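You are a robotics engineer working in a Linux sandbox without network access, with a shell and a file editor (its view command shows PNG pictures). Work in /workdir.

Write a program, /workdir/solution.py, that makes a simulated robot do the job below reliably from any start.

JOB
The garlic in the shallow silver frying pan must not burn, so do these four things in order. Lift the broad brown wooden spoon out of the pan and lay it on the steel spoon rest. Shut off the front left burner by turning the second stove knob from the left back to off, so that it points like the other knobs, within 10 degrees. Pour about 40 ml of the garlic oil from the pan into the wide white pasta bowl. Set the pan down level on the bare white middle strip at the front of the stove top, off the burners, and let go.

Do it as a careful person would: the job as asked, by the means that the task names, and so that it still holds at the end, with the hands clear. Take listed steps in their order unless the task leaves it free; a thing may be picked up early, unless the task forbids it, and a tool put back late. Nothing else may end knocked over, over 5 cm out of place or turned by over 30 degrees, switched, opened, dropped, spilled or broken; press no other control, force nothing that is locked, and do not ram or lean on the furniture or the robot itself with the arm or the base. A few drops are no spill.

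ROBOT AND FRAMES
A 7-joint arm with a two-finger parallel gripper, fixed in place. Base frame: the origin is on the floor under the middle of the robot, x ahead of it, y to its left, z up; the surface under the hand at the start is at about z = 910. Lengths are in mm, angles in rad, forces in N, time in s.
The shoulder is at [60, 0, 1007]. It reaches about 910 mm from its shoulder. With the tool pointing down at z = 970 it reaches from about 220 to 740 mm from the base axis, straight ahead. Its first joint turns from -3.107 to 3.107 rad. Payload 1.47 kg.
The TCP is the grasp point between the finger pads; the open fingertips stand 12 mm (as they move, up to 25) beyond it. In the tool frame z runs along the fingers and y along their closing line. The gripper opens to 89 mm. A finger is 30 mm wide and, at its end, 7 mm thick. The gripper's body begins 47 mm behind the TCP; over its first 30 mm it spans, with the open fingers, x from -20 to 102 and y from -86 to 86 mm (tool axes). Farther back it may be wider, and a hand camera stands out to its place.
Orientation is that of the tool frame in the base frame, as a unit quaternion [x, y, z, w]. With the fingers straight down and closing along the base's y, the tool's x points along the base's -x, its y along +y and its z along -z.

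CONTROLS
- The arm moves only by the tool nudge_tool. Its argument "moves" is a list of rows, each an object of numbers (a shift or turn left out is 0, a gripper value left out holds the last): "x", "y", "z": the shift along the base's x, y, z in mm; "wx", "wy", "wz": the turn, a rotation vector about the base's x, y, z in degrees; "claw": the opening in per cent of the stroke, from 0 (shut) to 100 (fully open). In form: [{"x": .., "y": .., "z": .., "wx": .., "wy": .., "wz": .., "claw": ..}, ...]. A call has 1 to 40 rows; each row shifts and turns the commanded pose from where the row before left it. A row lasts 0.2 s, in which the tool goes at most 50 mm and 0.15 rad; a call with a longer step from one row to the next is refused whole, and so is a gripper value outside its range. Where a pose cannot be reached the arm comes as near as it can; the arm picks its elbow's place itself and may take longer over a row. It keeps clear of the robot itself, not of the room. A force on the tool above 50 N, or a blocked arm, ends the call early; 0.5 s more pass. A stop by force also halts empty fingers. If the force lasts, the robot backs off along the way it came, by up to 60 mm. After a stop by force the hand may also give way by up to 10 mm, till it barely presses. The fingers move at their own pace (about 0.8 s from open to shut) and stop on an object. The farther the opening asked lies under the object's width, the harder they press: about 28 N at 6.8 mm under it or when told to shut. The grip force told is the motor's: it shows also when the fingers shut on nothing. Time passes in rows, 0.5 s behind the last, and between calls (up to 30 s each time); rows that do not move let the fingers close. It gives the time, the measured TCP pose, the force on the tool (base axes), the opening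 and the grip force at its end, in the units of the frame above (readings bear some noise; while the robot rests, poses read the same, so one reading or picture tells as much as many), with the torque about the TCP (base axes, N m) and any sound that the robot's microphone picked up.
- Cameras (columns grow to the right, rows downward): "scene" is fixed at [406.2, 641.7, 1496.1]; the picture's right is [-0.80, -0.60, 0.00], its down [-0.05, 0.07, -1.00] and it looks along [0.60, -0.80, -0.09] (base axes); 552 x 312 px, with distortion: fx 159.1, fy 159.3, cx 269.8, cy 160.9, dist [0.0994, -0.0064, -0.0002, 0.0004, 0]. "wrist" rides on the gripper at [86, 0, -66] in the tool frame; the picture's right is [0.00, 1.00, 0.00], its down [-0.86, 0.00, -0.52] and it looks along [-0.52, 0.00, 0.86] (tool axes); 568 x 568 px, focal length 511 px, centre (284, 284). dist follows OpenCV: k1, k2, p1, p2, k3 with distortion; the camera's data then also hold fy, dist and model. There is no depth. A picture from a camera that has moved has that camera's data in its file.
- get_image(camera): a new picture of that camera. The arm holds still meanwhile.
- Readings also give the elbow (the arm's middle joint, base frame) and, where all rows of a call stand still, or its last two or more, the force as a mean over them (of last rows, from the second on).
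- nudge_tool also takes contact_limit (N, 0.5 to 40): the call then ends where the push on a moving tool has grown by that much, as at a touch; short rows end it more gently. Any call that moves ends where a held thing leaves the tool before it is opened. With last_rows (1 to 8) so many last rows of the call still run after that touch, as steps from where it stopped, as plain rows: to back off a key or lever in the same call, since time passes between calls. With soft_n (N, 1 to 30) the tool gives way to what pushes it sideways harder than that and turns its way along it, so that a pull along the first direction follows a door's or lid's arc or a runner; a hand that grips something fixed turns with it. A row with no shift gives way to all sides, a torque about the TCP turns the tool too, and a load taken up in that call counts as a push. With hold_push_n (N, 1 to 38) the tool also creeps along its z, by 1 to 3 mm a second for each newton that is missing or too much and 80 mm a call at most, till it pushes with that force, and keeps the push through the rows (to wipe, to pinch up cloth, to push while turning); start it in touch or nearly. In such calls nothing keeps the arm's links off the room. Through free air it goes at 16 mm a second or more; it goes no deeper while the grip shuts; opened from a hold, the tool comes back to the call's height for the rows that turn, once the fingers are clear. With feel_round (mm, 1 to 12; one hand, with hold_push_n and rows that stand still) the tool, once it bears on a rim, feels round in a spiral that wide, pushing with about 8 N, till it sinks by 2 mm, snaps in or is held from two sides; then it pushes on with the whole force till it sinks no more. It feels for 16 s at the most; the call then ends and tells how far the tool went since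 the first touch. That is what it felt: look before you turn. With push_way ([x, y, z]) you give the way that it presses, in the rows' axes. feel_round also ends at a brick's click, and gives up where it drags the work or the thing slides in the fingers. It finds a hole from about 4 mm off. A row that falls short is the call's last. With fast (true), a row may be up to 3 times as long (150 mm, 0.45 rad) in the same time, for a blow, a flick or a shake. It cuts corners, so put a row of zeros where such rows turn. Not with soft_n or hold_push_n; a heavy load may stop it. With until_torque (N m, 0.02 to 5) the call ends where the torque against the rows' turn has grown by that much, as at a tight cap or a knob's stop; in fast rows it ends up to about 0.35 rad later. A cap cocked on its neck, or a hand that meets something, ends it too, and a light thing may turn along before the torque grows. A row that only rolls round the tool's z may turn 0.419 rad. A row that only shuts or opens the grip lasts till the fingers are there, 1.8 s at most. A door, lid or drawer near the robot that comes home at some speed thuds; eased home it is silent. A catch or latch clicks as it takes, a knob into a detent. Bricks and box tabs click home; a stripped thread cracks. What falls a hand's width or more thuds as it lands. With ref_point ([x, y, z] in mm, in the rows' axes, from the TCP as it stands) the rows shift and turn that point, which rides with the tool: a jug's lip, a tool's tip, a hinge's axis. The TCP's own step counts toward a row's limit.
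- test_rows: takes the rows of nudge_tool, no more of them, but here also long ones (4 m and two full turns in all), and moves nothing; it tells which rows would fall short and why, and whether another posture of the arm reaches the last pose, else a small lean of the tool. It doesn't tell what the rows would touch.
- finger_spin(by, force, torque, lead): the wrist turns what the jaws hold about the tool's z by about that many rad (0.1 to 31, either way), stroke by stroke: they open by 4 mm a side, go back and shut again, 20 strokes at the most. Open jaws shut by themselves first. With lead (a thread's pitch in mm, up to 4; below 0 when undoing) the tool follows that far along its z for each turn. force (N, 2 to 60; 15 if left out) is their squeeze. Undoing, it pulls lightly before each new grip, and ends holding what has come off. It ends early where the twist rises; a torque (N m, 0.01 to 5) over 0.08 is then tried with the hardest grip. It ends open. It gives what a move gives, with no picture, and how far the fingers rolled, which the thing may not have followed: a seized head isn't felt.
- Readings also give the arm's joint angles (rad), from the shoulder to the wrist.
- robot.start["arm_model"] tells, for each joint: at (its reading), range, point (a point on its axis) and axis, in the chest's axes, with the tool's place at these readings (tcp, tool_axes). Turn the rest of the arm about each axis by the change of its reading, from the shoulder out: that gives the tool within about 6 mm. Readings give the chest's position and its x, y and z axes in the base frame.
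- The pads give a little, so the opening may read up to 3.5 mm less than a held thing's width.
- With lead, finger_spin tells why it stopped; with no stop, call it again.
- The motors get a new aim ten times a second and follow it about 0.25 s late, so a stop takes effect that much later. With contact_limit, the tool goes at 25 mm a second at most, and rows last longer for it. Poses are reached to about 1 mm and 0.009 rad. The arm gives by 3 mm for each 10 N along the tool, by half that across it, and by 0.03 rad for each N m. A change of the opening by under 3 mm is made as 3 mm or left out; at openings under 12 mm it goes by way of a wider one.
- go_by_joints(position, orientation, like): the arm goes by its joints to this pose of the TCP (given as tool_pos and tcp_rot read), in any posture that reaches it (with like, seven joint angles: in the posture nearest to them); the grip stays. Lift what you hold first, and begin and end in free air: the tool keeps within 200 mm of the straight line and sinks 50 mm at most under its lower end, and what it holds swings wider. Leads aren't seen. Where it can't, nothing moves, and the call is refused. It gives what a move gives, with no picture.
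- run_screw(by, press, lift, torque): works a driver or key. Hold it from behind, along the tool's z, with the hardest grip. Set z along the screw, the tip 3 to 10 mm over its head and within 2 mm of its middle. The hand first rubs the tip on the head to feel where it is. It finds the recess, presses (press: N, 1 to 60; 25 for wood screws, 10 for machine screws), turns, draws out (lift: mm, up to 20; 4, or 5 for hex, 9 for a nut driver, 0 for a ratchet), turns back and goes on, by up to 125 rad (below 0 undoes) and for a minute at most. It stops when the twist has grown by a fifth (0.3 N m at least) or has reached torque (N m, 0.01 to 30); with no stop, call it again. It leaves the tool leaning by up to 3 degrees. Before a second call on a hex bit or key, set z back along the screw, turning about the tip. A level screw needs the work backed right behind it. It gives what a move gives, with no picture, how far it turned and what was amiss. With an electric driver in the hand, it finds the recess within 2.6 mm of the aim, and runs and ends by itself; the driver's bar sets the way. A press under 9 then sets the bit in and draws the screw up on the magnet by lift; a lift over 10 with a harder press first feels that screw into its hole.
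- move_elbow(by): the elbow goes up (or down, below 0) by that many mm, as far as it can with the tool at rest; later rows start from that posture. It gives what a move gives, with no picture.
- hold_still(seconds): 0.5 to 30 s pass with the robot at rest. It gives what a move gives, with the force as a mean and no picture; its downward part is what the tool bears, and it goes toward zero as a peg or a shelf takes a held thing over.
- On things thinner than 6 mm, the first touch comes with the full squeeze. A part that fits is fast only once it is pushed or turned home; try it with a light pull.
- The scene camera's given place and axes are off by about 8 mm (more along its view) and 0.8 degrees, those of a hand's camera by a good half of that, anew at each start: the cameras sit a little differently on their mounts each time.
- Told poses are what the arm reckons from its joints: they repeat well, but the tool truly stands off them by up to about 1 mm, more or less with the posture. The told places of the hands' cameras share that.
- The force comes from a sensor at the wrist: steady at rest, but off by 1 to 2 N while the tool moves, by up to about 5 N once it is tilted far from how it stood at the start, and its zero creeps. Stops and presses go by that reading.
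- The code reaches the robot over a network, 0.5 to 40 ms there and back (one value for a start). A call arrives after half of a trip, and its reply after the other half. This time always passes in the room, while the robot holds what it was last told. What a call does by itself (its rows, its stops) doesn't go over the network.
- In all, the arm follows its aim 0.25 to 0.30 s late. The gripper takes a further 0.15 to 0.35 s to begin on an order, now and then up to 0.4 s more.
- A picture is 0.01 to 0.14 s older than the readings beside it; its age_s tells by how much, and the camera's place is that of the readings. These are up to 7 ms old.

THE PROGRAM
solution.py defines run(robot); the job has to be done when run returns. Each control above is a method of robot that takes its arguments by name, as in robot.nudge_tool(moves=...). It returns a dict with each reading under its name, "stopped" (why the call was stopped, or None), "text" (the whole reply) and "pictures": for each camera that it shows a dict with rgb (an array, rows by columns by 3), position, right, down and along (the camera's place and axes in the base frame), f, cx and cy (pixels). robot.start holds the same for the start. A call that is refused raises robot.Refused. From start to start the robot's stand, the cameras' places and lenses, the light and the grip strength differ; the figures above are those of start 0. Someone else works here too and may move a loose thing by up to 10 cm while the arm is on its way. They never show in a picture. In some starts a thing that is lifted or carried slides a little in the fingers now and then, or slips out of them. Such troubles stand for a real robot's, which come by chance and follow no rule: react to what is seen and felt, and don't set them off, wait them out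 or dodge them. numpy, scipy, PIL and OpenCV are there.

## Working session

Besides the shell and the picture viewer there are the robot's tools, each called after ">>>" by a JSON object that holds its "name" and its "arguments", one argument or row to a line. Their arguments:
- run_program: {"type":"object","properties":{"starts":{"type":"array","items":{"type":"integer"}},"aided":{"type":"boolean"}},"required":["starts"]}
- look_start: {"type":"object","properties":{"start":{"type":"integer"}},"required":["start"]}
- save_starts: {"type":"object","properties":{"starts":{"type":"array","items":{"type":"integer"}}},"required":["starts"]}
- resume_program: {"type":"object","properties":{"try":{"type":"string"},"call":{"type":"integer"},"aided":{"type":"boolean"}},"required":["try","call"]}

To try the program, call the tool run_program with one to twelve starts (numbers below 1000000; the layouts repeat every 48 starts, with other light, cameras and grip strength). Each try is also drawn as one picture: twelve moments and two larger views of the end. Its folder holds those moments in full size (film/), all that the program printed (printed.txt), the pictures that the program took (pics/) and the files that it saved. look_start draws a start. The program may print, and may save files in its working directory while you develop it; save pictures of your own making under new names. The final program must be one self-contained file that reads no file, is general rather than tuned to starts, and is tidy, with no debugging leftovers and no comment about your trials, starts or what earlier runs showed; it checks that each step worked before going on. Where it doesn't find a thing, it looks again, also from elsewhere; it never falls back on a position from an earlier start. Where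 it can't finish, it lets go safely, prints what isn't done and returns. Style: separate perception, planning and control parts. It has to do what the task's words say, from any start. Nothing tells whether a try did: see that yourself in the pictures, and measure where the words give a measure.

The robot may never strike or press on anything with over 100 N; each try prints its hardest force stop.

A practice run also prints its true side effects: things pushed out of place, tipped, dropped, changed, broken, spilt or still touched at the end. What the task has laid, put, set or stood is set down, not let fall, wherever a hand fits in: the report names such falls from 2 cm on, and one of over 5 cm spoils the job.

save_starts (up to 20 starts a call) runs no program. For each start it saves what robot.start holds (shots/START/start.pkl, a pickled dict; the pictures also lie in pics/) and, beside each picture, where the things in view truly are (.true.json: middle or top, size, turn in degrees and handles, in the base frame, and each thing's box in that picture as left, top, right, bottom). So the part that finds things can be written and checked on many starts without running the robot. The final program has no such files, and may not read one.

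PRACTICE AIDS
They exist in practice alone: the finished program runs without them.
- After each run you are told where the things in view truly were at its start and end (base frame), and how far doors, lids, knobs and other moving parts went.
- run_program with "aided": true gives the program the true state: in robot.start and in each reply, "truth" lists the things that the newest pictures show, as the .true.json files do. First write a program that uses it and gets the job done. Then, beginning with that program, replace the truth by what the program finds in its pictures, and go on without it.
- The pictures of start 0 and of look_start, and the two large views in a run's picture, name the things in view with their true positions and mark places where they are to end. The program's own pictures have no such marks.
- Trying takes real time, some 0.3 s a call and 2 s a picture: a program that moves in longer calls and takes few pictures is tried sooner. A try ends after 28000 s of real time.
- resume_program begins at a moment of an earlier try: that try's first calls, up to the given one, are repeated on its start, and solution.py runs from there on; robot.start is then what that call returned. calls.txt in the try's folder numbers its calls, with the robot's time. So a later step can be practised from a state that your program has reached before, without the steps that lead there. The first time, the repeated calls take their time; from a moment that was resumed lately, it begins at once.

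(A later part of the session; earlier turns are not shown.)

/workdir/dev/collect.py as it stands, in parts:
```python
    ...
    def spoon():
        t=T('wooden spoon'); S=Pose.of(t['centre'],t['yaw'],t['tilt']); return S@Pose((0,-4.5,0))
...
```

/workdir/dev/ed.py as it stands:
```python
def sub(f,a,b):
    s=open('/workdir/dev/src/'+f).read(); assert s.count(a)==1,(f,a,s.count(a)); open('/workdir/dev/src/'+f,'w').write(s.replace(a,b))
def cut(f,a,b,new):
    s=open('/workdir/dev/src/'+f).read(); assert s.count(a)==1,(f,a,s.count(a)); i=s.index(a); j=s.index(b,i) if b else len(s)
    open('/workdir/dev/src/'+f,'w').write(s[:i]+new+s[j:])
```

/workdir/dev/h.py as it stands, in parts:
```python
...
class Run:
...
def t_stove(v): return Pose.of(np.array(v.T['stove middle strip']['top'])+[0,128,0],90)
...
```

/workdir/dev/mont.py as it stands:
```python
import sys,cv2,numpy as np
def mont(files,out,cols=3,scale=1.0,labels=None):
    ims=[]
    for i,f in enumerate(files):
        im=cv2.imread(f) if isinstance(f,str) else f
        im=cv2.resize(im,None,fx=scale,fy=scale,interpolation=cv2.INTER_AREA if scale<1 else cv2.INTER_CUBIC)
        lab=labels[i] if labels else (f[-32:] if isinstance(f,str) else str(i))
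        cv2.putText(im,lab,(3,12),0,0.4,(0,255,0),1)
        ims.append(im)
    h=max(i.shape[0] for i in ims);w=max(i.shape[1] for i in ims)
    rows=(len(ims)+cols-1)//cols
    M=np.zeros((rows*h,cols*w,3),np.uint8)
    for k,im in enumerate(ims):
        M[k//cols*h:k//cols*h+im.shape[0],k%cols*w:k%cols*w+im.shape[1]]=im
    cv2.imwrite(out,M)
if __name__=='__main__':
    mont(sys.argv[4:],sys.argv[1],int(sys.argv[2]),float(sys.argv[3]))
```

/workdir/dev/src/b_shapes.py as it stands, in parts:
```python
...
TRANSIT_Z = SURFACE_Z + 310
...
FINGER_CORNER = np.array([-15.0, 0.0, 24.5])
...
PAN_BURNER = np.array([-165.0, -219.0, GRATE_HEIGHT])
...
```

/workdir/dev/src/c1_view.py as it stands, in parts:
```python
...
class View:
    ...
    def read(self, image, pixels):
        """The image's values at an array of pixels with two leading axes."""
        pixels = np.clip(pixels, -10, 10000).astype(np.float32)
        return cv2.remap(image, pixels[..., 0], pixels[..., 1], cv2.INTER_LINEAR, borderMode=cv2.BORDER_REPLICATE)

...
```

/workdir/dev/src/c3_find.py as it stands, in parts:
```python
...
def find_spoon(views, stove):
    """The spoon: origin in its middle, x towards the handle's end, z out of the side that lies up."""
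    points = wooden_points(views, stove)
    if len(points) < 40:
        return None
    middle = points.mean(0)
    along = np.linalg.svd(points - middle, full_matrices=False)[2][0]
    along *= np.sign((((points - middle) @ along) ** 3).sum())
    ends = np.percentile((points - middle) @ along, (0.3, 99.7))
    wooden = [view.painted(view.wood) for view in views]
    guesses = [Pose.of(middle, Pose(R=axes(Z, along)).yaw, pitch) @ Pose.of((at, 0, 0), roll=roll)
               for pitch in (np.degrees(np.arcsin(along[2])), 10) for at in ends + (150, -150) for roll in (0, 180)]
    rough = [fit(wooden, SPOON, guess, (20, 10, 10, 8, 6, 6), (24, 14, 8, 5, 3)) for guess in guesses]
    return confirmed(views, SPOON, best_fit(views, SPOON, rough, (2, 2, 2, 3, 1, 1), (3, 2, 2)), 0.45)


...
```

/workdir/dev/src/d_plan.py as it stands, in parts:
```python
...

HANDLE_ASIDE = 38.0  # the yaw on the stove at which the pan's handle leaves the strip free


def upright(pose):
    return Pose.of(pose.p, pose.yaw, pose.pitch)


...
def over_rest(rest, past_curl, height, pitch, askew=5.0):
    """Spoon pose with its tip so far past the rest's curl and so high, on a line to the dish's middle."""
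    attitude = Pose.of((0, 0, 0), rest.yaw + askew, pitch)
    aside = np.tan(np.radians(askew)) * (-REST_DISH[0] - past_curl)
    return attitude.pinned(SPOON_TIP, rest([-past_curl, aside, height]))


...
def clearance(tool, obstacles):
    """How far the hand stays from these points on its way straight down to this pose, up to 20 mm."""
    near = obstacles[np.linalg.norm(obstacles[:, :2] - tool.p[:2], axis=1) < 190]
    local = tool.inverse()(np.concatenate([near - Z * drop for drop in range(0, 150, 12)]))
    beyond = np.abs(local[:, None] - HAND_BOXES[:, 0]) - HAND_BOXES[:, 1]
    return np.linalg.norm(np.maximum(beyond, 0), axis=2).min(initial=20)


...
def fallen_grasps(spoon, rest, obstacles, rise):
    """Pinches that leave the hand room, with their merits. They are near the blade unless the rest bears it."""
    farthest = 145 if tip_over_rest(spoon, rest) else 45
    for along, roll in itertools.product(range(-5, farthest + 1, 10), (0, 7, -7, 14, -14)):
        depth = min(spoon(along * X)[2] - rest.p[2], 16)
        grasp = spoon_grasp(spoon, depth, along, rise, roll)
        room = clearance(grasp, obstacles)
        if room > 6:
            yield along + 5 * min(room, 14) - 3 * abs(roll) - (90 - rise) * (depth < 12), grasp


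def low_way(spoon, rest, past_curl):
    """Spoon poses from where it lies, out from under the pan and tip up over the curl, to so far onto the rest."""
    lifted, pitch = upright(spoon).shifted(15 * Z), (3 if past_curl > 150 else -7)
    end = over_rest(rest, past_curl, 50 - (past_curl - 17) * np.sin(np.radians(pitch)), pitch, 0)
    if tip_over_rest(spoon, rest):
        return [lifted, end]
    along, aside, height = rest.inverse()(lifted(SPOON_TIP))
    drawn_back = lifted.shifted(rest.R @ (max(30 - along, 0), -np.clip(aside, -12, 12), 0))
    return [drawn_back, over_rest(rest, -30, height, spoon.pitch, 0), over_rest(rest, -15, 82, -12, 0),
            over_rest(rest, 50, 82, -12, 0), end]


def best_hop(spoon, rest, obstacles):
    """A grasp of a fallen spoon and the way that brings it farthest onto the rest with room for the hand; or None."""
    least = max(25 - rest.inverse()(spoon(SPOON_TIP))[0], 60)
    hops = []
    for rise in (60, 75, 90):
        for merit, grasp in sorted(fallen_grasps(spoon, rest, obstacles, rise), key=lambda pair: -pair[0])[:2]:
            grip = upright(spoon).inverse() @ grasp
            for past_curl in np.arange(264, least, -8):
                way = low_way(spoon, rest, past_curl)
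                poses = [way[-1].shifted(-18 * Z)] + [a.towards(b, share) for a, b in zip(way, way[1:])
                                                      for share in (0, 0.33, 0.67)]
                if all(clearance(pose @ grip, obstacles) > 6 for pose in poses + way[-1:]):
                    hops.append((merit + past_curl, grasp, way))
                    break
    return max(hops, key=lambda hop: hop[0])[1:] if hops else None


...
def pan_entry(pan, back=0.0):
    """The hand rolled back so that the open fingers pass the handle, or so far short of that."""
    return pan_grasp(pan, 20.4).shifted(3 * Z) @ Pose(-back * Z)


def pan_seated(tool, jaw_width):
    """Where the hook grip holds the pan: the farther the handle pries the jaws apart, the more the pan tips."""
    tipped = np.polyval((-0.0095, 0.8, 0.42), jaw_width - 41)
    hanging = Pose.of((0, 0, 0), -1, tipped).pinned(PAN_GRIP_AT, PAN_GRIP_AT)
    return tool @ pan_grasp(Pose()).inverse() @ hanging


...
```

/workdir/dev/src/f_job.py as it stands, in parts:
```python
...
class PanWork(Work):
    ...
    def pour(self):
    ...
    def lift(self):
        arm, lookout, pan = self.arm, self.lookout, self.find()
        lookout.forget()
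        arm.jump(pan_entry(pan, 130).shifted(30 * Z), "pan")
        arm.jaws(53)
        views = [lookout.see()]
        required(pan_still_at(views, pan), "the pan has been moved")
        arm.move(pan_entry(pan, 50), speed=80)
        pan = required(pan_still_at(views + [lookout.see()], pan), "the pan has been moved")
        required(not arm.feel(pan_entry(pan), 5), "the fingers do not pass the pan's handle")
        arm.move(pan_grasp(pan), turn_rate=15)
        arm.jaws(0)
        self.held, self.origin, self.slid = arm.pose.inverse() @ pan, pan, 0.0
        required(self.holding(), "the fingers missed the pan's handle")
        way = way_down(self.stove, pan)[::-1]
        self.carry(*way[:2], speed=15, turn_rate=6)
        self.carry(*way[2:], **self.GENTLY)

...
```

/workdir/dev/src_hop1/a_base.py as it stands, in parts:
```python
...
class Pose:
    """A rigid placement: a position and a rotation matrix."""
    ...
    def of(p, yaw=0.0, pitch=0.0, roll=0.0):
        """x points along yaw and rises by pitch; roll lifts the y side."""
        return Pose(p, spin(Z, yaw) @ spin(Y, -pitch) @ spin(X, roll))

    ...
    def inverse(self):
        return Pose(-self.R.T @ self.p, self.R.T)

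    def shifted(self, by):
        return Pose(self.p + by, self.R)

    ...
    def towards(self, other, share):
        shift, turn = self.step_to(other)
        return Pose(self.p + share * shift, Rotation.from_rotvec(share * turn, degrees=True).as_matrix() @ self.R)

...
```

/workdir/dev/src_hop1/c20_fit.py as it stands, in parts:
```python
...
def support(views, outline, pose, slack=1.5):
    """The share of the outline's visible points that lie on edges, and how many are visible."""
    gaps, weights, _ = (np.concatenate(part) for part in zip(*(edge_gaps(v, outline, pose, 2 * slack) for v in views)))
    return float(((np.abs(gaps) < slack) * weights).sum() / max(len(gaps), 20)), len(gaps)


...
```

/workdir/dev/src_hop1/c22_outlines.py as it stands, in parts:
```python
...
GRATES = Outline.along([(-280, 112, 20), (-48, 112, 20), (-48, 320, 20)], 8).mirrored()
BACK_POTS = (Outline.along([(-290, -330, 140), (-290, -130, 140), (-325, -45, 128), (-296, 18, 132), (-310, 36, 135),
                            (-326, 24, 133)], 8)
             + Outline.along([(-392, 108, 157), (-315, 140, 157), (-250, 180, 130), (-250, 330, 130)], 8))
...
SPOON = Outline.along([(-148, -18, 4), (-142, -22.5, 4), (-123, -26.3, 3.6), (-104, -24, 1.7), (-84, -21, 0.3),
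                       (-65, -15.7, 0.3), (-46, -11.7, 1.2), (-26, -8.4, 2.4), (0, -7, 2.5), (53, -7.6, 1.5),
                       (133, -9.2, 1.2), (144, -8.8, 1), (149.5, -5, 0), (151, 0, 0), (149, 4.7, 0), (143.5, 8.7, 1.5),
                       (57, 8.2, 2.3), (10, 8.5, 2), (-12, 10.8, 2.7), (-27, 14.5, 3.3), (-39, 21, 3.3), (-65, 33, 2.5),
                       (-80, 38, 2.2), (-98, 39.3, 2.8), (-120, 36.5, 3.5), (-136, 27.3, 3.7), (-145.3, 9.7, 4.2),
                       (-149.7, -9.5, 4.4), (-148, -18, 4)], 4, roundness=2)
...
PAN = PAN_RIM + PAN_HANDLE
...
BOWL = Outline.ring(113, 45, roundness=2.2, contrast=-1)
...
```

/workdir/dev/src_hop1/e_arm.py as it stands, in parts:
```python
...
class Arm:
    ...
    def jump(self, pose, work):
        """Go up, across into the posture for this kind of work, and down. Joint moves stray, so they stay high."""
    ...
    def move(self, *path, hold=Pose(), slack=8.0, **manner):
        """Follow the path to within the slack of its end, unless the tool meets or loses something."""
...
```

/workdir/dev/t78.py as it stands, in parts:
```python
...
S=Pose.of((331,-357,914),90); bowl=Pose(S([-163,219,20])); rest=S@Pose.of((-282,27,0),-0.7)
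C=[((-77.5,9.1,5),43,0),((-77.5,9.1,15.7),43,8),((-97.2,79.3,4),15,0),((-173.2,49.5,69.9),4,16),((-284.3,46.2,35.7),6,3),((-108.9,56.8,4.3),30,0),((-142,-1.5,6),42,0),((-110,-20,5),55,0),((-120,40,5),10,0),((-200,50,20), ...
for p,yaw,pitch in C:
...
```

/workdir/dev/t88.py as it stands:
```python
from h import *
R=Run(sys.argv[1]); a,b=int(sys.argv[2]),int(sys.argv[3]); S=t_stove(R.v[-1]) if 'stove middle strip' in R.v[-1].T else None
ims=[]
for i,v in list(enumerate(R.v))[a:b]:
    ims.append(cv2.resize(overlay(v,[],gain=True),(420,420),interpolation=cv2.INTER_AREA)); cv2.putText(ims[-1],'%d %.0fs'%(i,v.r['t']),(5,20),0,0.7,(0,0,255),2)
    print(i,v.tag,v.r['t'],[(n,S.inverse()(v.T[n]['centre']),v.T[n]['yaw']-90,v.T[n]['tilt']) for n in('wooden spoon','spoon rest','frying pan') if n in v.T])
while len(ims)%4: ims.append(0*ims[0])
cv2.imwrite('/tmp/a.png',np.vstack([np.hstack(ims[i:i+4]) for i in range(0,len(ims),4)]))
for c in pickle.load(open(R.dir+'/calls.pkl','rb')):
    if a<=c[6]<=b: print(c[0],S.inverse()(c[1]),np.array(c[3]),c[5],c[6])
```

```bash
cd /workdir/dev; cp -r src src_077; python3 - <<'E'
from ed import *
sub('d_plan.py','''    for along, roll in itertools.product(range(-5, farthest + 1, 10), (0, 7, -7, 14, -14)):''','''    for along, roll in itertools.product(range(-25, farthest + 1, 10), (0, 7, -7)):''')
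sub('d_plan.py','''        if room > 6:
            yield''','''        if room > 4:
            yield''')
sub('d_plan.py','''    return [drawn_back, over_rest(rest, -30, height, spoon.pitch, 0), over_rest(rest, -15, 82, -12, 0),
            over_rest(rest, 50, 82, -12, 0), end]''','''    slope, reach = (15, 80) if spoon.pitch > 8 else (-12, 50)
    return [drawn_back, over_rest(rest, -30, height, spoon.pitch, 0), over_rest(rest, -15, 82, slope, 0),
            over_rest(rest, reach, 82, slope, 0), end]''')
sub('d_plan.py','''def pan_seated(''','''def pan_ready(stove):
    """Tool pose high over the burner. Coming from there, the forearm stays clear of the handle's end in the pour."""
    entry = pan_entry(stove @ Pose.of(PAN_BURNER, 62), 130)
    return entry.shifted((TRANSIT_Z - entry.p[2]) * Z)


def pan_seated(''')
sub('f_job.py','''        arm.jump(pan_entry(pan, 130).shifted(30 * Z), "pan")
''','''        arm.jump(pan_ready(self.stove), "pan")
        arm.move(*(pan_entry(pan, 130).shifted(height * Z) for height in (200, 30)))
''')
E
sed -i 's/C=\[((-77.5/C=[((-124,48,5),35,0),((-119,66,68),6.5,25),((-77.5/' t78.py; python3 t78.py
```

```text
(-124, 48, 5) 35 0
    swing
    along -5 rise 75 roll -7 room 10.7 -> tip [-72.    0.   56.7] tcp [-213.    23.4   61.9] wrist [531, 531, 446, 614, 609, 526] t 0.54
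    along 145 rise 75 roll 0 room 19.0 -> tip [-200.     0.    40.4] tcp [-194.2   25.9   77.4] wrist [475, 459, 383, 628, 630, 546] t 0.34
    along 145 rise 60 roll -0 room 20.0 -> tip [-240.     0.    38.3] tcp [-226.3   26.3   66.6] wrist [552, 548, 465, 588, 588, 503] t 0.19
    on rest
(-119, 66, 68) 6.5 25
    along 35 rise 60 roll -0 room 20.0 -> tip [-144.     0.    65.5] tcp [-239.1   26.5   55.3] wrist [563, 568, 487, 555, 552, 466] t 0.55
    along 145 rise 90 roll -0 room 12.1 -> tip [-176.     0.    41.7] tcp [-176.5   25.7   67.7] wrist [589, 590, 504, 668, 674, 588] t 0.33
    along 145 rise 60 roll -0 room 11.8 -> tip [-240.     0.    38.3] tcp [-226.3   26.3   66.6] wrist [535, 528, 447, 588, 588, 503] t 0.27
    on rest
(-77.5, 9.1, 5) 43 0
    swing
    along 45 rise 60 roll 0 room 20.0 -> tip [-160.     0.    42.5] tcp [-246.8   26.6   76.5] wrist [396, 402, 318, 608, 609, 524] t 0.40
    along 145 rise 60 roll -0 room 20.0 -> tip [-240.     0.    38.3] tcp [-226.3   26.3   66.6] wrist [524, 515, 435, 588, 588, 503] t 0.26
    on rest
(-77.5, 9.1, 15.7) 43 8
    swing
    along 35 rise 60 roll 0 room 20.0 -> tip [-144.     0.    65.5] tcp [-239.1   26.5   55.3] wrist [446, 448, 365, 555, 552, 466] t 0.49
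    along 145 rise 60 roll -0 room 20.0 -> tip [-248.     0.    37.9] tcp [-234.5   26.4   68.9] wrist [465, 449, 370, 595, 595, 511] t 0.27
    on rest
(-97.2, 79.3, 4) 15 0
    swing
    along 15 rise 60 roll -7 room 5.1 -> tip [-144.     0.    65.5] tcp [-257.5   23.7   69.5] wrist [417, 412, 331, 590, 584, 500] t 0.11
    along 145 rise 60 roll -0 room 20.0 -> tip [-248.     0.    37.9] tcp [-234.5   26.4   68.9] wrist [465, 449, 370, 595, 595, 511] t 0.27
    on rest
(-173.2, 49.5, 69.9) 4 16
    along 105 rise 60 roll 0 room 12.8 -> tip [-200.     0.    40.4] tcp [-226.3   26.3   66.6] wrist [531, 528, 453, 588, 587, 503] t 0.39
    along 145 rise 60 roll -0 room 20.0 -> tip [-240.     0.    38.3] tcp [-226.3   26.3   66.6] wrist [552, 548, 465, 588, 588, 503] t 0.21
    on rest
(-284.3, 46.2, 35.7) 6 3
    along 145 rise 60 roll 0 room 4.2 -> tip [-240.     0.    38.3] tcp [-226.3   26.3   66.6] wrist [494, 495, 412, 588, 588, 503] t 0.31
    on rest
(-108.9, 56.8, 4.3) 30 0
    swing
    none 10 0.43
(-142, -1.5, 6) 42 0
    swing
    along 45 rise 60 roll -0 room 10.0 -> tip [-160.     0.    42.5] tcp [-246.7   26.6   75.5] wrist [451, 461, 373, 607, 608, 523] t 0.39
    along 145 rise 60 roll -0 room 20.0 -> tip [-240.     0.    38.3] tcp [-226.3   26.3   66.6] wrist [524, 515, 435, 588, 588, 503] t 0.25
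    on rest
(-110, -20, 5) 55 0
    swing
    along 45 rise 60 roll 0 room 19.8 -> tip [-160.     0.    42.5] tcp [-246.8   26.6   76.5] wrist [446, 457, 369, 608, 609, 524] t 0.39
    along 145 rise 60 roll -0 room 20.0 -> tip [-240.     0.    38.3] tcp [-226.3   26.3   66.6] wrist [524, 515, 435, 588, 588, 503] t 0.25
    on rest
(-120, 40, 5) 10 0
    swing
    along 45 rise 60 roll -0 room 20.0 -> tip [-160.     0.    42.5] tcp [-246.8   26.6   76.5] wrist [426, 417, 338, 608, 609, 524] t 0.40
    along 145 rise 60 roll -0 room 20.0 -> tip [-240.     0.    38.3] tcp [-226.3   26.3   66.6] wrist [524, 515, 435, 588, 588, 503] t 0.25
    on rest
(-200, 50, 20) 5 -7
    swing
    along 145 rise 60 roll -0 room 20.0 -> tip [-264.     0.    37.1] tcp [-251.    26.6   79. ] wrist [380, 365, 289, 612, 614, 528] t 0.29
    on rest
(-95, -40, 60) 50 22
    none 0 0.13
(-100, -50, 35) 55 -13
    none 0 0.13
(-330, 45, 33) 5 3
    along 145 rise 60 roll -7 room 10.1 -> tip [-240.     0.    38.3] tcp [-226.3   24.8   66.5] wrist [543, 542, 458, 603, 598, 515] t 0.21
    on rest
```

```bash
cd /workdir/dev; cat > t92.py <<'E'
from h import *
S=Pose.of((331,-357,914),90); bowl=Pose(S([-163,219,20])); rest=S@Pose.of((-282,27,0),-0.7)
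pan=S@Pose.of((-171,-217,20),38); obs=np.vstack([pan(PAN.points),bowl(BOWL.points),S((GRATES+BACK_POTS).points)])
sp=S@Pose.of((-108.9,56.8,4.3),30,0)
for rise in (60,75,90):
    for merit,g in sorted(fallen_grasps(sp,rest,obs,rise),key=lambda p:-p[0])[:3]:
        grip=upright(sp).inverse()@g; way=low_way(sp,rest,64)
        print(rise,round(merit),grip(FINGER_CORNER).round(),round(clearance(g,obs),1),[[round(clearance(a.towards(b,s)@grip,obs)) for s in (0,.33,.67)] for a,b in zip(way,way[1:])],clearance(way[-1]@grip,obs),clearance(way[-1].shifted(-18*Z)@grip,obs))
E
python3 t92.py
```

```text
60 31 [45.  1. -4.] 7.4 [[1, 19, 20], [0, 0, 0], [1, 13, 20], [20, 20, 20]] 20.0 20.0
60 6 [35.  1. -4.] 4.3 [[5, 20, 20], [5, 5, 7], [8, 20, 20], [20, 20, 20]] 20.0 20.0
75 42 [45.  1. -4.] 6.6 [[1, 20, 20], [19, 20, 20], [20, 20, 20], [20, 20, 20]] 20.0 20.0
75 26 [35.  1. -4.] 5.4 [[5, 20, 20], [20, 20, 20], [20, 20, 20], [20, 20, 20]] 20.0 20.0
75 13 [25.  1. -4.] 4.7 [[6, 20, 20], [20, 20, 20], [20, 20, 20], [20, 20, 20]] 20.0 20.0
90 50 [45.  1. -4.] 5.2 [[1, 20, 20], [20, 20, 20], [20, 20, 20], [20, 20, 20]] 20.0 20.0
90 40 [35.  1. -4.] 5.2 [[5, 20, 20], [20, 20, 20], [20, 20, 20], [20, 20, 20]] 20.0 20.0
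90 34 [-15.   1.  -4.] 14.1 [[13, 20, 20], [20, 20, 20], [20, 20, 20], [13, 5, 0]] 0.0 0.0
```

```bash
cd /workdir/dev; python3 - <<'E'
from ed import *
sub('d_plan.py','''        if room > 4:
            yield''','''        if room > LEAST_ROOM:
            yield''')
sub('d_plan.py','obstacles) > 6 for pose','obstacles) > LEAST_ROOM for pose')
sub('d_plan.py','key=lambda pair: -pair[0])[:2]','key=lambda pair: -pair[0])[:3]')
sub('d_plan.py','''HANDLE_ASIDE = 38.0  # the yaw on the stove at which the pan's handle leaves the strip free
''','''HANDLE_ASIDE = 38.0  # the yaw on the stove at which the pan's handle leaves the strip free
LEAST_ROOM = 4.0  # between the hand and what stands around a fallen spoon
''')
E
python3 t78.py | cut -c1-110 | head -50; python3 build.py drop log
```

```text
(-124, 48, 5) 35 0
    swing
    along 15 rise 90 roll -7 room 10.2 -> tip [-64.    0.   55.7] tcp [-192.3   23.5   56.4] wrist [586, 584, 
    along 145 rise 75 roll 0 room 13.9 -> tip [-200.     0.    40.4] tcp [-194.2   25.9   77.4] wrist [470, 45
    along 145 rise 60 roll -0 room 20.0 -> tip [-248.     0.    37.9] tcp [-234.3   26.4   66.1] wrist [552, 5
    on rest
(-119, 66, 68) 6.5 25
    along 35 rise 60 roll -0 room 20.0 -> tip [-144.     0.    65.5] tcp [-239.1   26.5   55.3] wrist [563, 56
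    along 145 rise 90 roll -0 room 12.1 -> tip [-176.     0.    41.7] tcp [-176.5   25.7   67.7] wrist [589, 5
    along 145 rise 60 roll -0 room 11.8 -> tip [-248.     0.    37.9] tcp [-234.3   26.4   66.1] wrist [535, 5
    on rest
(-77.5, 9.1, 5) 43 0
    swing
    along 45 rise 60 roll 0 room 20.0 -> tip [-160.     0.    42.5] tcp [-246.8   26.6   76.5] wrist [396, 402
    along 145 rise 60 roll -0 room 20.0 -> tip [-248.     0.    37.9] tcp [-234.3   26.4   66.1] wrist [524, 5
    on rest
(-77.5, 9.1, 15.7) 43 8
    swing
    along 45 rise 60 roll 0 room 20.0 -> tip [-144.     0.    65.5] tcp [-229.2   26.4   54.1] wrist [438, 441
    along 145 rise 60 roll -0 room 20.0 -> tip [-248.     0.    37.9] tcp [-234.5   26.4   68.9] wrist [465, 4
    on rest
(-97.2, 79.3, 4) 15 0
    swing
    along 15 rise 60 roll -7 room 5.1 -> tip [-144.     0.    65.5] tcp [-257.5   23.7   69.5] wrist [417, 412
    along 145 rise 60 roll -0 room 20.0 -> tip [-248.     0.    37.9] tcp [-234.5   26.4   68.9] wrist [465, 4
    on rest
(-173.2, 49.5, 69.9) 4 16
    along 105 rise 60 roll 0 room 12.8 -> tip [-208.    0.   40.] tcp [-234.3   26.4   66.1] wrist [531, 528, 
    on rest
(-284.3, 46.2, 35.7) 6 3
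    along 145 rise 60 roll 0 room 4.2 -> tip [-248.     0.    37.9] tcp [-234.3   26.4   66.1] wrist [494, 495
    on rest
(-108.9, 56.8, 4.3) 30 0
    swing
    along 35 rise 60 roll -7 room 4.3 -> tip [-152.     0.    42.9] tcp [-248.8   23.6   76.9] wrist [404, 406
    along 145 rise 60 roll -0 room 20.0 -> tip [-248.     0.    37.9] tcp [-234.3   26.4   66.1] wrist [518, 5
    on rest
(-142, -1.5, 6) 42 0
    swing
    along 35 rise 60 roll -0 room 13.9 -> tip [-152.     0.    42.9] tcp [-248.7   26.6   75.4] wrist [460, 46
    along 145 rise 60 roll -0 room 20.0 -> tip [-248.     0.    37.9] tcp [-234.3   26.4   66.1] wrist [518, 5
    on rest
(-110, -20, 5) 55 0
    swing
    along 45 rise 60 roll 0 room 19.8 -> tip [-160.     0.    42.5] tcp [-246.8   26.6   76.5] wrist [446, 457
    along 145 rise 60 roll -0 room 20.0 -> tip [-248.     0.    37.9] tcp [-234.3   26.4   66.1] wrist [524, 5
    on rest
(-120, 40, 5) 10 0
    swing
    along 45 rise 60 roll -0 room 20.0 -> tip [-160.     0.    42.5] tcp [-246.8   26.6   76.5] wrist [426, 41
1606 lines
```

>>> {"name": "run_program", "arguments": {
  "starts": [144,145,146],
  "aided": true
}}

```text
start 144: the program ran to its end; ended at 99 s after 71 calls; force stops 0; side effects: wooden spoon was dropped, not set down; wooden spoon was let fall 10 cm into its place; picture: runs/078_start144/film.png
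truly, at the start (base frame, mm): wooden spoon middle [369.0, -452.0, 985.0], turned 147.0 degrees; spoon rest middle [252.0, -711.0, 930.0], turned -91.0 degrees; front left burner knob middle [485.0, -303.0, 838.0], turned to 90.0 degrees (shut 0.0, open 165.0); frying pan middle [408.0, -429.0, 978.0], turned 152.0 degrees; pasta bowl middle [62.0, -469.0, 956.0], turned 180.0 degrees; stove middle strip top [281.0, -435.0, 914.0], turned 180.0 degrees; burner grate middle [62.0, -472.0, 922.0], turned 180.0 degrees; stock pot lid middle [62.0, -699.0, 1094.0], turned -90.0 degrees; front right burner knob middle [81.0, -303.0, 838.0], turned to 0.0 degrees (shut 0.0, open 165.0); stock pot middle [62.0, -699.0, 1003.0], turned -90.0 degrees; burner grate middle [62.0, -696.0, 922.0], turned 0.0 degrees
truly, at the end (base frame, mm): wooden spoon middle [267.0, -415.0, 936.0], turned 132.0 degrees; spoon rest middle [252.0, -711.0, 930.0], turned -91.0 degrees; front left burner knob middle [485.0, -303.0, 838.0], turned to -0.0 degrees (shut 0.0, open 165.0); frying pan middle [408.0, -429.0, 978.0], turned 152.0 degrees; pasta bowl middle [62.0, -469.0, 956.0], turned 180.0 degrees; stove middle strip top [281.0, -435.0, 914.0], turned 180.0 degrees; burner grate middle [62.0, -472.0, 922.0], turned 180.0 degrees; stock pot lid middle [62.0, -699.0, 1094.0], turned -90.0 degrees; oven knob middle [283.0, -303.0, 838.0], turned to 0.0 degrees (shut 0.0, open 265.0); burner grate middle [500.0, -473.0, 922.0], turned -180.0 degrees
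truly, parts that move: front left burner knob turns from 0 (shut) to 165 (open) degrees: 90 at the start, -0 to 90 on the way, -0 at the end; front right burner knob turns from 0 (shut) to 165 (open) degrees: 0 at the start, 0 to 0 on the way, 0 at the end; oven knob turns from 0 (shut) to 265 (open) degrees: 0 at the start, 0 to 0 on the way, 0 at the end; back left burner knob turns from 0 (shut) to 165 (open) degrees: 0 at the start, 0 to 0 on the way, 0 at the end; oven door turns from 0 (shut) to 88 (open) degrees: -0 at the start, -0 to -0 on the way, -0 at the end
dropped at 2 0.45 [ 222. -343. 1096.] 38.0
Trouble: the held thing left the tool
Trouble: the spoon lies where the hand has no room
Trouble: the spoon lies where the hand has no room
Done: the knob points -2 degrees from off
Trouble: the spoon lies where the hand has no room
Trouble: the spoon lies where the hand has no room
Not done: laying the spoon on its rest
Not done: pouring the oil
Not done: setting the pan on the strip

start 145: the program ran to its end; ended at 219 s after 144 calls; force stops 0; side effects: none; picture: runs/078_start145/film.png
truly, at the start (base frame, mm): wooden spoon middle [369.0, -552.0, 985.0], turned 147.0 degrees; spoon rest middle [252.0, -811.0, 930.0], turned -91.0 degrees; front left burner knob middle [485.0, -403.0, 838.0], turned to 90.0 degrees (shut 0.0, open 165.0); frying pan middle [408.0, -529.0, 978.0], turned 152.0 degrees; pasta bowl middle [62.0, -569.0, 956.0], turned 180.0 degrees; stove middle strip top [281.0, -535.0, 914.0], turned 180.0 degrees
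truly, at the end (base frame, mm): wooden spoon middle [237.0, -802.0, 944.0], turned 94.0 degrees; spoon rest middle [253.0, -812.0, 930.0], turned -91.0 degrees; front left burner knob middle [485.0, -403.0, 838.0], turned to -0.0 degrees (shut 0.0, open 165.0); frying pan middle [227.0, -427.0, 958.0], turned 120.0 degrees; pasta bowl middle [62.0, -569.0, 956.0], turned -180.0 degrees; stove middle strip top [281.0, -535.0, 914.0], turned 180.0 degrees; oven knob middle [283.0, -403.0, 838.0], turned to 0.0 degrees (shut 0.0, open 265.0)
truly, parts that move: front left burner knob turns from 0 (shut) to 165 (open) degrees: 90 at the start, -0 to 92.3 on the way, -0 at the end; hood light knob turns from 0 (shut) to 90 (open) degrees: 90 at the start, 90 to 90 on the way, 90 at the end; oven knob turns from 0 (shut) to 265 (open) degrees: 0 at the start, 0 to 0 on the way, 0 at the end; back left burner knob turns from 0 (shut) to 165 (open) degrees: 0 at the start, 0 to 0 on the way, 0 at the end; front right burner knob turns from 0 (shut) to 165 (open) degrees: 0 at the start, 0 to 0 on the way, 0 at the end; back right burner knob turns from 0 (shut) to 165 (open) degrees: 0 at the start, 0 to 0 on the way, 0 at the end; oven door turns from 0 (shut) to 88 (open) degrees: -0 at the start, -0 to -0 on the way, -0 at the end
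dropped at 2 0.95 [ 255. -506. 1028.] 42.5
Done: the spoon lies on its rest
Done: the knob points -1 degrees from off
Done: the bowl holds about 36 ml
Done: the pan stands on the strip

start 146: the program ran to its end; ended at 236 s after 154 calls; force stops 0; side effects: none; picture: runs/078_start146/film.png
truly, at the start (base frame, mm): wooden spoon middle [419.0, -452.0, 985.0], turned 147.0 degrees; spoon rest middle [302.0, -711.0, 930.0], turned -91.0 degrees; front left burner knob middle [535.0, -303.0, 838.0], turned to 90.0 degrees (shut 0.0, open 165.0); frying pan middle [458.0, -429.0, 978.0], turned 152.0 degrees; pasta bowl middle [112.0, -469.0, 956.0], turned 180.0 degrees; stove middle strip top [331.0, -435.0, 914.0], turned 180.0 degrees; oven knob middle [333.0, -303.0, 838.0], turned to 0.0 degrees (shut 0.0, open 265.0)
truly, at the end (base frame, mm): wooden spoon middle [289.0, -677.0, 943.0], turned 103.0 degrees; spoon rest middle [303.0, -720.0, 930.0], turned -90.0 degrees; front left burner knob middle [535.0, -303.0, 838.0], turned to -0.0 degrees (shut 0.0, open 165.0); frying pan middle [275.0, -325.0, 958.0], turned 121.0 degrees; pasta bowl middle [112.0, -469.0, 956.0], turned 180.0 degrees; stove middle strip top [331.0, -435.0, 914.0], turned 180.0 degrees; oven knob middle [333.0, -303.0, 838.0], turned to 0.0 degrees (shut 0.0, open 265.0)
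truly, parts that move: front left burner knob turns from 0 (shut) to 165 (open) degrees: 90 at the start, -0 to 90 on the way, -0 at the end; oven knob turns from 0 (shut) to 265 (open) degrees: 0 at the start, 0 to 0 on the way, 0 at the end; back left burner knob turns from 0 (shut) to 165 (open) degrees: 0 at the start, 0 to 0 on the way, 0 at the end; front right burner knob turns from 0 (shut) to 165 (open) degrees: 0 at the start, 0 to 0 on the way, 0 at the end; oven door turns from 0 (shut) to 88 (open) degrees: -0 at the start, -0 to -0 on the way, -0 at the end; back right burner knob turns from 0 (shut) to 165 (open) degrees: 0 at the start, 0 to 0 on the way, 0 at the end
dropped at 2 0.7 [ 269. -320. 1094.] 39.5
Trouble: the held thing left the tool
Done: the spoon lies on its rest
Done: the knob points 1 degrees from off
Done: the bowl holds about 39 ml
Done: the pan stands on the strip
```

```bash
cd /workdir/dev; cut -c1-200 ../runs/078_start144/log.txt | sed -n 6,16p; python3 t88.py 078_start144 8 12 | head -5
```

```text
16.0 #6 find_pan PAN_RIM 0.81/0.33 390 OK [ 494.9 -477.9  933.6] 151.4 0.0 0.0 w 88.8 fz 0.5
25.1 #7 spoon_still_at SPOON 0.77/0.40 155 OK [ 370.9 -447.4  985.8] 146.8 17.5 17.8 w 31.7 fz 0.7
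34.6 #8 spoon_sag SPOON 0.79/0.55 57 OK [ 372.8 -446.2 1053.3] 161.1 15.9 16.2 w 21.6 fz 0.3
34.6 spoon_sag 0.0 []
42.0 STOP stopped in row 2: the arm was blocked (arm near the robot's body); the [-0.6  0.1  0.8]
49.7 #11 find_spoon SPOON 0.52/0.45 492 OK [ 323.5 -481.1  952.1] 131.3 -6.9 159.7 w 88.8 fz 0.5
49.7 #11 find_rest REST 0.70/0.35 318 OK [ 251.4 -588.4  914.2] 88.9 0.0 0.0 w 88.8 fz 0.5
49.7 #11 find_pan PAN_RIM 0.73/0.33 206 OK [ 497.6 -478.1  933.4] 151.7 0.0 0.0 w 88.8 fz 0.5
49.7 #11 find_bowl BOWL 0.89/0.30 180 OK [  59.7 -468.5  934. ] 0.0 0.0 0.0 w 88.8 fz 0.5
57.6 #14 find_spoon SPOON 0.48/0.45 492 OK [ 325.3 -482.8  950.8] 131.4 -4.9 160.6 w 88.8 fz 0.0
57.6 #14 find_rest REST 0.69/0.35 318 OK [ 251.4 -589.4  914. ] 88.7 0.0 0.0 w 88.8 fz 0.0
8 carry<pick_up 34.6 [('wooden spoon', array([-146.,  -92.,  141.]), 71.0, 17), ('spoon rest', array([-404.,   29.,   16.]), -181.0, 0), ('frying pan', array([-122., -127.,   64.]), 62.0, 0)]
9 visit<find 45.1 [('wooden spoon', array([-108.,   14.,   22.]), 42.0, 70), ('spoon rest', array([-404.,   29.,   16.]), -181.0, 0), ('frying pan', array([-122., -127.,   64.]), 62.0, 0)]
10 visit<find 47.4 [('wooden spoon', array([-108.,   14.,   22.]), 42.0, 70), ('spoon rest', array([-404.,   29.,   16.]), -181.0, 0), ('frying pan', array([-122., -127.,   64.]), 62.0, 0)]
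11 visit<find 49.7 [('wooden spoon', array([-108.,   14.,   22.]), 42.0, 70), ('spoon rest', array([-404.,   29.,   16.]), -181.0, 0), ('frying pan', array([-122., -127.,   64.]), 62.0, 0)]
26.7 [-76.3   7.1 142.2] [ 0.  -0.4  1.1] 31.7 8
```

View /tmp/a.png

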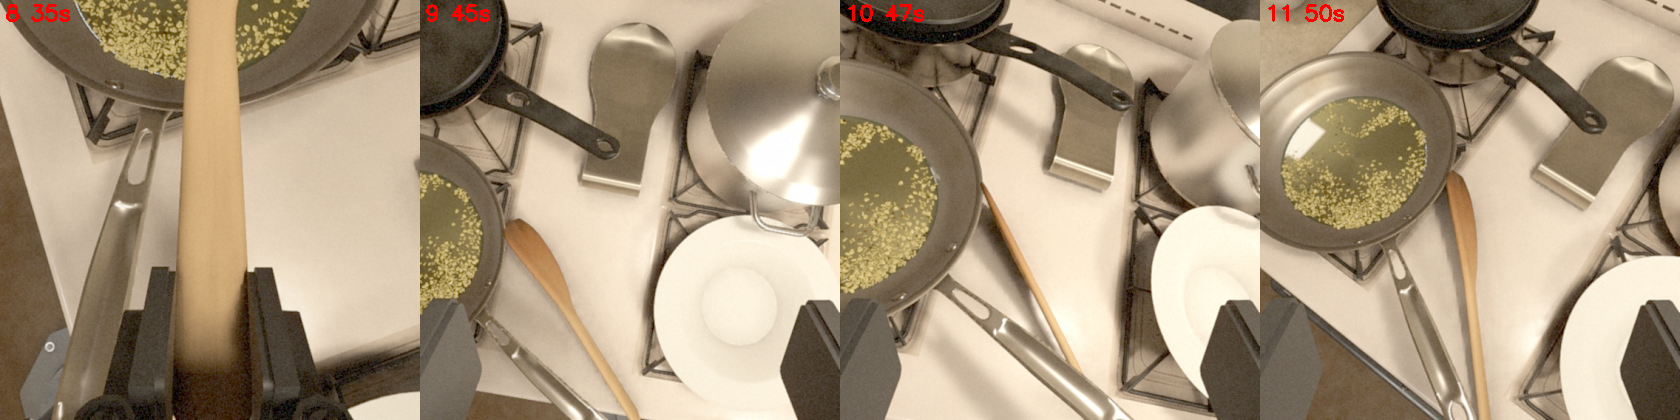

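```bash
cd /workdir/dev; cat > t93.py <<'E'
from h import *
import h
R=Run('078_start144'); S=t_stove(R.v[-1])
src=open('src/c3_find.py').read()
for rolls in ('(0, 180)','(0, 180, 90, -90)','(0, 120, -120)','(0, 90, 180, 270)'):
    exec(src.replace('roll in (0, 180)','roll in '+rolls),h.__dict__)
    for V in (R.v[9:12],R.v[12:15],R.v[2:7]):
        t=time.process_time(); sp=h.find_spoon(V,S); print(rolls,sp and (S.inverse()(sp.p),round(sp.yaw-90,1),round(sp.pitch,1),round(sp.lean),support(V,SPOON,sp)),round(time.process_time()-t,2))
E
python3 t93.py; cat src/c20_fit.py | sed -n 1,137p; cat src/b_shapes.py | cut -c1-150 | head -30; cat src/c22_outlines.py
```

```text
(0, 180) (array([-174.9,  -43.1,   37.4]), np.float64(41.2), np.float64(-6.4), 160, (0.5288687348365784, 492)) 0.52
(0, 180) (array([-181.8,  -52.7,   32.1]), np.float64(42.4), np.float64(-5.6), 53, (0.45076286792755127, 492)) 0.48
(0, 180) (array([-140.8,  -88.7,   71.1]), np.float64(56.5), np.float64(17.7), 18, (0.7236496210098267, 603)) 0.66
(0, 180, 90, -90) (array([-104.5,   15.3,   27.9]), np.float64(42.3), np.float64(-5.8), 67, (0.7245240807533264, 443)) 0.65
(0, 180, 90, -90) (array([-101.8,   18.1,   29.1]), np.float64(41.9), np.float64(-5.7), 69, (0.6853459477424622, 436)) 0.64
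(0, 180, 90, -90) (array([-140.8,  -88.7,   71.1]), np.float64(56.5), np.float64(17.7), 18, (0.7236496210098267, 603)) 0.82
(0, 120, -120) (array([-107.2,   21.6,   15. ]), np.float64(39.7), np.float64(-7.7), 119, (0.5350167751312256, 449)) 0.56
(0, 120, -120) (array([-105.8,   22.8,   15.4]), np.float64(39.8), np.float64(-8.1), 118, (0.5606359839439392, 448)) 0.54
(0, 120, -120) (array([-140.8,  -88.7,   71.1]), np.float64(56.5), np.float64(17.7), 18, (0.7236496210098267, 603)) 0.71
(0, 90, 180, 270) (array([-104.5,   15.3,   27.9]), np.float64(42.3), np.float64(-5.8), 67, (0.7245240807533264, 443)) 0.63
(0, 90, 180, 270) (array([-101.8,   18.1,   29.1]), np.float64(41.9), np.float64(-5.7), 69, (0.6853459477424622, 436)) 0.64
(0, 90, 180, 270) (array([-140.8,  -88.7,   71.1]), np.float64(56.5), np.float64(17.7), 18, (0.7236496210098267, 603)) 0.86
# ======================================================================== perception: outlines

class Outline:
    """Points along a thing's edges, in its own frame. Seen from above, the outside is to their right."""

    def __init__(self, points, tangents, roundness, contrast):
        self.points, self.tangents, self.roundness, self.contrast = points, tangents, roundness, contrast

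    @staticmethod
    def along(corners, spacing=5.0, roundness=0.0, contrast=0):
        """roundness is the edge's radius; contrast is 1 if the outside is lighter, -1 if darker, 0 if either."""
        corners = np.asarray(corners, float)
        marks = np.r_[0, np.cumsum(np.linalg.norm(np.diff(corners, axis=0), axis=1))]
        stops = np.linspace(0, marks[-1], max(2, round(marks[-1] / spacing) + 1))
        path = np.column_stack([np.interp(stops, marks, column) for column in corners.T])
        steps = np.diff(path, axis=0)
        same = np.ones(len(steps))
        return Outline((path[1:] + path[:-1]) / 2, steps / np.linalg.norm(steps, axis=1)[:, None],
                       roundness * same, contrast * same)

    @staticmethod
    def ring(radius, height, spacing=6.0, start=0.0, end=360.0, roundness=0.0, contrast=0):
        count = round(np.radians(end - start) * radius / spacing)
        angles = np.radians(start + (np.arange(count) + 0.5) * (end - start) / count)
        cos, sin, same = np.cos(angles), np.sin(angles), np.ones(count)
        return Outline(np.column_stack([radius * cos, radius * sin, height * same]),
                       np.column_stack([-sin, cos, 0 * same]), roundness * same, contrast * same)

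    def __add__(self, other):
        return Outline(*(np.concatenate(both) for both in zip(vars(self).values(), vars(other).values())))

    def mirrored(self):
        """This outline together with its mirror image in y."""
        return self + Outline(self.points * [1, -1, 1], self.tangents * [-1, 1, -1], self.roundness, self.contrast)

    def thinned(self, count):
        return Outline(*(part[::max(1, len(part) // count)] for part in vars(self).values()))

    def seen_from(self, view, pose):
        """Where the edge points should show, their outward directions there, and their depths."""
        pixels, depth = view.project(pose(self.points))
        ahead = view.project(pose(self.points + self.tangents))[0] - pixels
        outward = ahead[:, ::-1] * [-1, 1] / (np.linalg.norm(ahead, axis=1)[:, None] + 1e-9)
        return pixels + outward * (self.roundness * view.focal / depth)[:, None], outward, depth


def nearest_edges(view, pixels, outward, contrast, reach):
    """How far outward of each pixel the likeliest edge lies, and how strong it is. Soft shadows count little."""
    steps = np.arange(-reach - 4.5, reach + 4.6, 0.5)
    profile = view.read(view.smooth, pixels[:, None] + steps[:, None] * outward[:, None])
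    slope = profile[:, 10:-6] - profile[:, 6:-10]
    strength = np.linalg.norm(slope, axis=2) * (slope.sum(2) * contrast[:, None] >= 0)
    before, here, after = strength[:, :-2], strength[:, 1:-1], strength[:, 2:]
    gradual = np.linalg.norm(profile[:, 17:-1] - profile[:, 1:-17], axis=2) / 4
    sharpness = np.clip(2 * (1 - gradual / (here + 1e-6)), 0, 1)
    steps = steps[9:-9]
    relative = sharpness * here / (profile[:, 9:-9].mean(2) + 20)
    merit = ((here >= before) & (here > after)) * np.tanh(relative / 0.5) * np.exp(-(steps / reach) ** 2)
    best = np.arange(len(pixels)), merit.argmax(1)
    between = (before[best] - after[best]) / np.minimum(before[best] - 2 * here[best] + after[best], -1e-6)
    return steps[best[1]] + 0.25 * np.clip(between, -1, 1), relative[best] * (merit[best] > 0)


def edge_gaps(view, outline, pose, reach):
    """For the visible points: pixels to their edges, weights, and how a small move of the thing changes them."""
    pixels, outward, depth = outline.seen_from(view, pose)
    shown = view.shows(pixels) & (depth > 30)
    if not shown.any():
        return np.zeros(0), np.zeros(0), np.zeros((0, 6))
    pixels, outward, depth = pixels[shown], outward[shown], depth[shown]
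    gaps, strength = nearest_edges(view, pixels, outward, outline.contrast[shown], reach)
    slant = (outward * (pixels - view.centre)).sum(1) / view.focal
    push = np.column_stack([outward, -slant]) * (view.focal / depth)[:, None] @ view.camera.R.T @ pose.R
    return gaps, np.clip((strength - 0.04) / 0.08, 0, 1), np.hstack([push, np.cross(outline.points[shown], push)])


def support(views, outline, pose, slack=1.5):
    """The share of the outline's visible points that lie on edges, and how many are visible."""
    gaps, weights, _ = (np.concatenate(part) for part in zip(*(edge_gaps(v, outline, pose, 2 * slack) for v in views)))
    return float(((np.abs(gaps) < slack) * weights).sum() / max(len(gaps), 20)), len(gaps)


def fit(views, outline, pose, freedom, reaches=(8, 5, 3, 2), pivot=np.zeros(3)):
    """Move the pose till the outline lies on edges. freedom: how far it may be off along and about its axes."""
    freedom = np.r_[freedom[:3], np.radians(freedom[3:])]
    moved = np.zeros(6)
    for reach in reaches:
        gaps, weights, effect = (np.concatenate(part) for part in
                                 zip(*(edge_gaps(view, outline, pose, reach) for view in views)))
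        effect[:, 3:] -= np.cross(pivot, effect[:, :3])
        effect *= freedom
        step = np.zeros(6)
        for scale in reach * np.array([0.6, 0.4, 0.3, 0.25, 0.25]):
            trust = weights / (1 + ((gaps - effect @ step) / scale) ** 2) ** 2 / 6
            step = np.linalg.solve(effect.T * trust @ effect + np.eye(6), effect.T @ (trust * gaps) - moved)
        moved += step
        step *= freedom
        pose = pose @ Pose(R=Rotation.from_rotvec(step[3:]).as_matrix()).pinned(pivot, pivot + step[:3])
    return pose


def coverage(views, outline, pose, shifts):
    """For each shift of the pose: how much edge lies under the outline."""
    points = pose(outline.points)
    total = np.zeros(len(shifts))
    for view in views:
        pixels, outward, _ = outline.seen_from(view, pose)
        moved = view.project(points + shifts[:, None])[0] + (pixels - view.project(points)[0])
        x, y = outward.T
        either = outline.contrast == 0
        wanted = np.column_stack([(x * x - y * y) * either, 2 * x * y * either, outward * outline.contrast[:, None]])
        total += np.einsum("snc,nc->s", view.read(view.edges, moved), wanted)
    return total


def best_of(views, outline, poses):
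    return max(poses, key=lambda pose: support(views, outline, pose)[0])


def best_fit(views, outline, guesses, *manner):
    """Of the fits that begin at these guesses, the one with the most support."""
    return best_of(views, outline, [fit(views, outline, guess, *manner) for guess in guesses])


def search(views, outline, guess, radius, step, turns=(0.0,), pivot=np.zeros(3)):
    """The guess, shifted in its own xy plane and turned about its z, where the outline lies best on edges."""
    offsets = np.arange(-radius, radius + 0.1, step)
    shifts = np.stack(np.meshgrid(offsets, offsets, [0.0]), -1).reshape(-1, 3) @ guess.R.T
    poses = [guess.turned(guess.R[:, 2], turn, guess(pivot)) for turn in turns]
    scores = np.array([coverage(views, outline.thinned(50), pose, shifts) for pose in poses])
    peaks = scores == maximum_filter(scores.reshape(len(poses), len(offsets), -1), 3).reshape(scores.shape)
    turn_of, shift_of = np.unravel_index(np.argsort(-scores * peaks, axis=None)[:5], scores.shape)
    guesses = [poses[turn].shifted(shifts[shift]) for turn, shift in zip(turn_of, shift_of)]
    freedom = (step, step, 0, 0, 0, np.ptp(turns[:2]))
    return best_fit(views, outline, guesses, freedom, (10, 7, 5, 3, 2), pivot)


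# ======================================================================== the robot and the things

WANTED_ML = 40.0
BURNER_FIRST_AFTER = 102.0  # seconds; from then on the burner goes before another try with the spoon
SURFACE_Z = 914.0
TRANSIT_Z = SURFACE_Z + 310

# In the tool's frame.
JAW_STROKE = 89.0
FINGER_CORNER = np.array([-15.0, 0.0, 24.5])
HAND_BOXES = np.array([[(0, 0, 4.5), (15, 24, 20)],  # middle and half size, a third open: fingertips
                       [(0, 0, -21), (17, 34, 5)],  # links
                       [(0, 0, -31), (17, 46, 5)],
                       [(0, 0, -41), (17, 57, 5)],
                       [(0, 0, -52), (17, 64, 7)],  # knuckles
                       [(0, 0, -64), (27, 53, 17)],  # palm
                       [(-9, 0, -180), (46, 53, 99)],  # body
                       [(70, 0, -88), (35, 14, 38)]])  # camera
CAMERA_MOUNT = Pose((87, 0, -67), axes(np.array([-0.517, 0, 0.856]), Y))

# In the stove's frame: origin in the middle of the top's front edge, x out of the front, y to the cook's right.
GRATE_HEIGHT = 20.0
PAN_BURNER = np.array([-165.0, -219.0, GRATE_HEIGHT])
BOWL_BURNER = PAN_BURNER * [1, -1, 1]
STRIP_SPOT = np.array([-107.5, 0.0, 0.0])
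PANEL_Z = -76.0

# In each thing's own frame.
SPOON_TIP = np.array([-152.5, 0.0, 0.0])
SPOON_BLADE = np.array([-105.0, 6.0, 0.0])
# ======================================================================== perception: what the things look like

FINGERS = (Outline.along([(-14, 44.4, 8), (-14, 44.4, -7)], 1.5, contrast=1)
           + Outline.along([(11, 44.4, 10.5), (-11, 44.4, 10.5)], 1.5, contrast=1)
           + Outline.along([(15, 51, 11), (15, 47.5, 11)], 1, contrast=1)).mirrored()

STOVE = (Outline.along([(6.3, 0, -0.4), (6.3, 378, -0.4)], 10, contrast=-1)
         + Outline.along([(0, 381, 0), (-330, 381, 0)], 10, contrast=-1)
         + Outline.along([(-480, 112.3, 0), (-60, 112.3, 0)], 10, contrast=1)
         + Outline.along([(-48.3, 120, 0), (-48.3, 320, 0)], 10, contrast=1)).mirrored()

GRATES = Outline.along([(-280, 112, 20), (-48, 112, 20), (-48, 320, 20)], 8).mirrored()
BACK_POTS = (Outline.along([(-290, -330, 140), (-290, -130, 140), (-325, -45, 128), (-296, 18, 132), (-310, 36, 135),
                            (-326, 24, 133)], 8)
             + Outline.along([(-392, 108, 157), (-315, 140, 157), (-250, 180, 130), (-250, 330, 130)], 8))

REST = (Outline.along([(-14, 39, 29.5), (-45, 38.3, 29), (-80, 38.3, 25), (-105, 41, 22), (-122, 44.5, 21),
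                       (-135, 51.5, 20), (-150, 55.7, 19.5), (-180, 58, 19.5), (-195, 56.5, 20), (-209, 52.4, 20.3),
                       (-222, 44, 21), (-232.5, 33, 22), (-239, 19.5, 22.3), (-242.6, 0, 22.5)], 6, contrast=1)
        + Outline.along([(-16.6, 0, 10.7), (-16.6, 36, 10.7)], 4, roundness=17.9, contrast=1)).mirrored()

SPOON = Outline.along([(-148, -18, 4), (-142, -22.5, 4), (-123, -26.3, 3.6), (-104, -24, 1.7), (-84, -21, 0.3),
                       (-65, -15.7, 0.3), (-46, -11.7, 1.2), (-26, -8.4, 2.4), (0, -7, 2.5), (53, -7.6, 1.5),
                       (133, -9.2, 1.2), (144, -8.8, 1), (149.5, -5, 0), (151, 0, 0), (149, 4.7, 0), (143.5, 8.7, 1.5),
                       (57, 8.2, 2.3), (10, 8.5, 2), (-12, 10.8, 2.7), (-27, 14.5, 3.3), (-39, 21, 3.3), (-65, 33, 2.5),
                       (-80, 38, 2.2), (-98, 39.3, 2.8), (-120, 36.5, 3.5), (-136, 27.3, 3.7), (-145.3, 9.7, 4.2),
                       (-149.7, -9.5, 4.4), (-148, -18, 4)], 4, roundness=2)

PAN_RIM = Outline.ring(133.3, 45.3, roundness=2.2)
PAN_HANDLE = (Outline.along([(142, -4.4, 45.2), (160, -4.5, 52.2), (180, -5.3, 58.3), (199, -6.4, 63.7),
                             (218, -7.8, 68.8), (238, -8.7, 72.9), (258, -8.8, 76.6), (277, -8.6, 80),
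                             (297, -8.6, 81.6), (318, -8.3, 82)], 4, roundness=3.4)
              + Outline.along([(321, -9.2, 82.4), (326, -8, 82.5), (329.5, -5, 82.8), (330.8, 0, 83)], 2, roundness=2)
              ).mirrored()
PAN = PAN_RIM + PAN_HANDLE
PAN_FROM_THE_SIDE = (
    Outline.along([(138, -4.1, 43.4), (162, -5.2, 52.7), (185, -6.2, 60.5), (208.6, -7, 65.7), (240, -8.4, 72.9)],
                  2, roundness=3.5)
    + Outline.along([(230, 8.8, 70.4), (195, 6.4, 61.5), (172, 4.6, 54.4), (161, 3.6, 50.6), (143, 4.2, 44)],
                    2, roundness=3.5)
    + Outline.along([(197.1, -5, 66.8), (197.1, 7, 66.8)], 0.4)
    + Outline.ring(133.3, 45.5, 1.5, -14, 28, roundness=2.2)
    + Outline.along([(117.7, 62.4, 44.9), (109.1, 76, 44.1), (99.1, 88.6, 43.5), (87.7, 99.9, 42.9)], 2, roundness=2.2))

BOWL = Outline.ring(113, 45, roundness=2.2, contrast=-1)

KNOB_SKIRT = Outline.ring(20.4, -2.5, 3, contrast=1)
KNOB_MARK = Outline.along([(5, -1.5, 23), (17.5, -1.5, 23), (17.5, 1.5, 23), (5, 1.5, 23), (5, -1.5, 23)], 1.5,
                          contrast=-1)
KNOB = KNOB_SKIRT + KNOB_MARK
```

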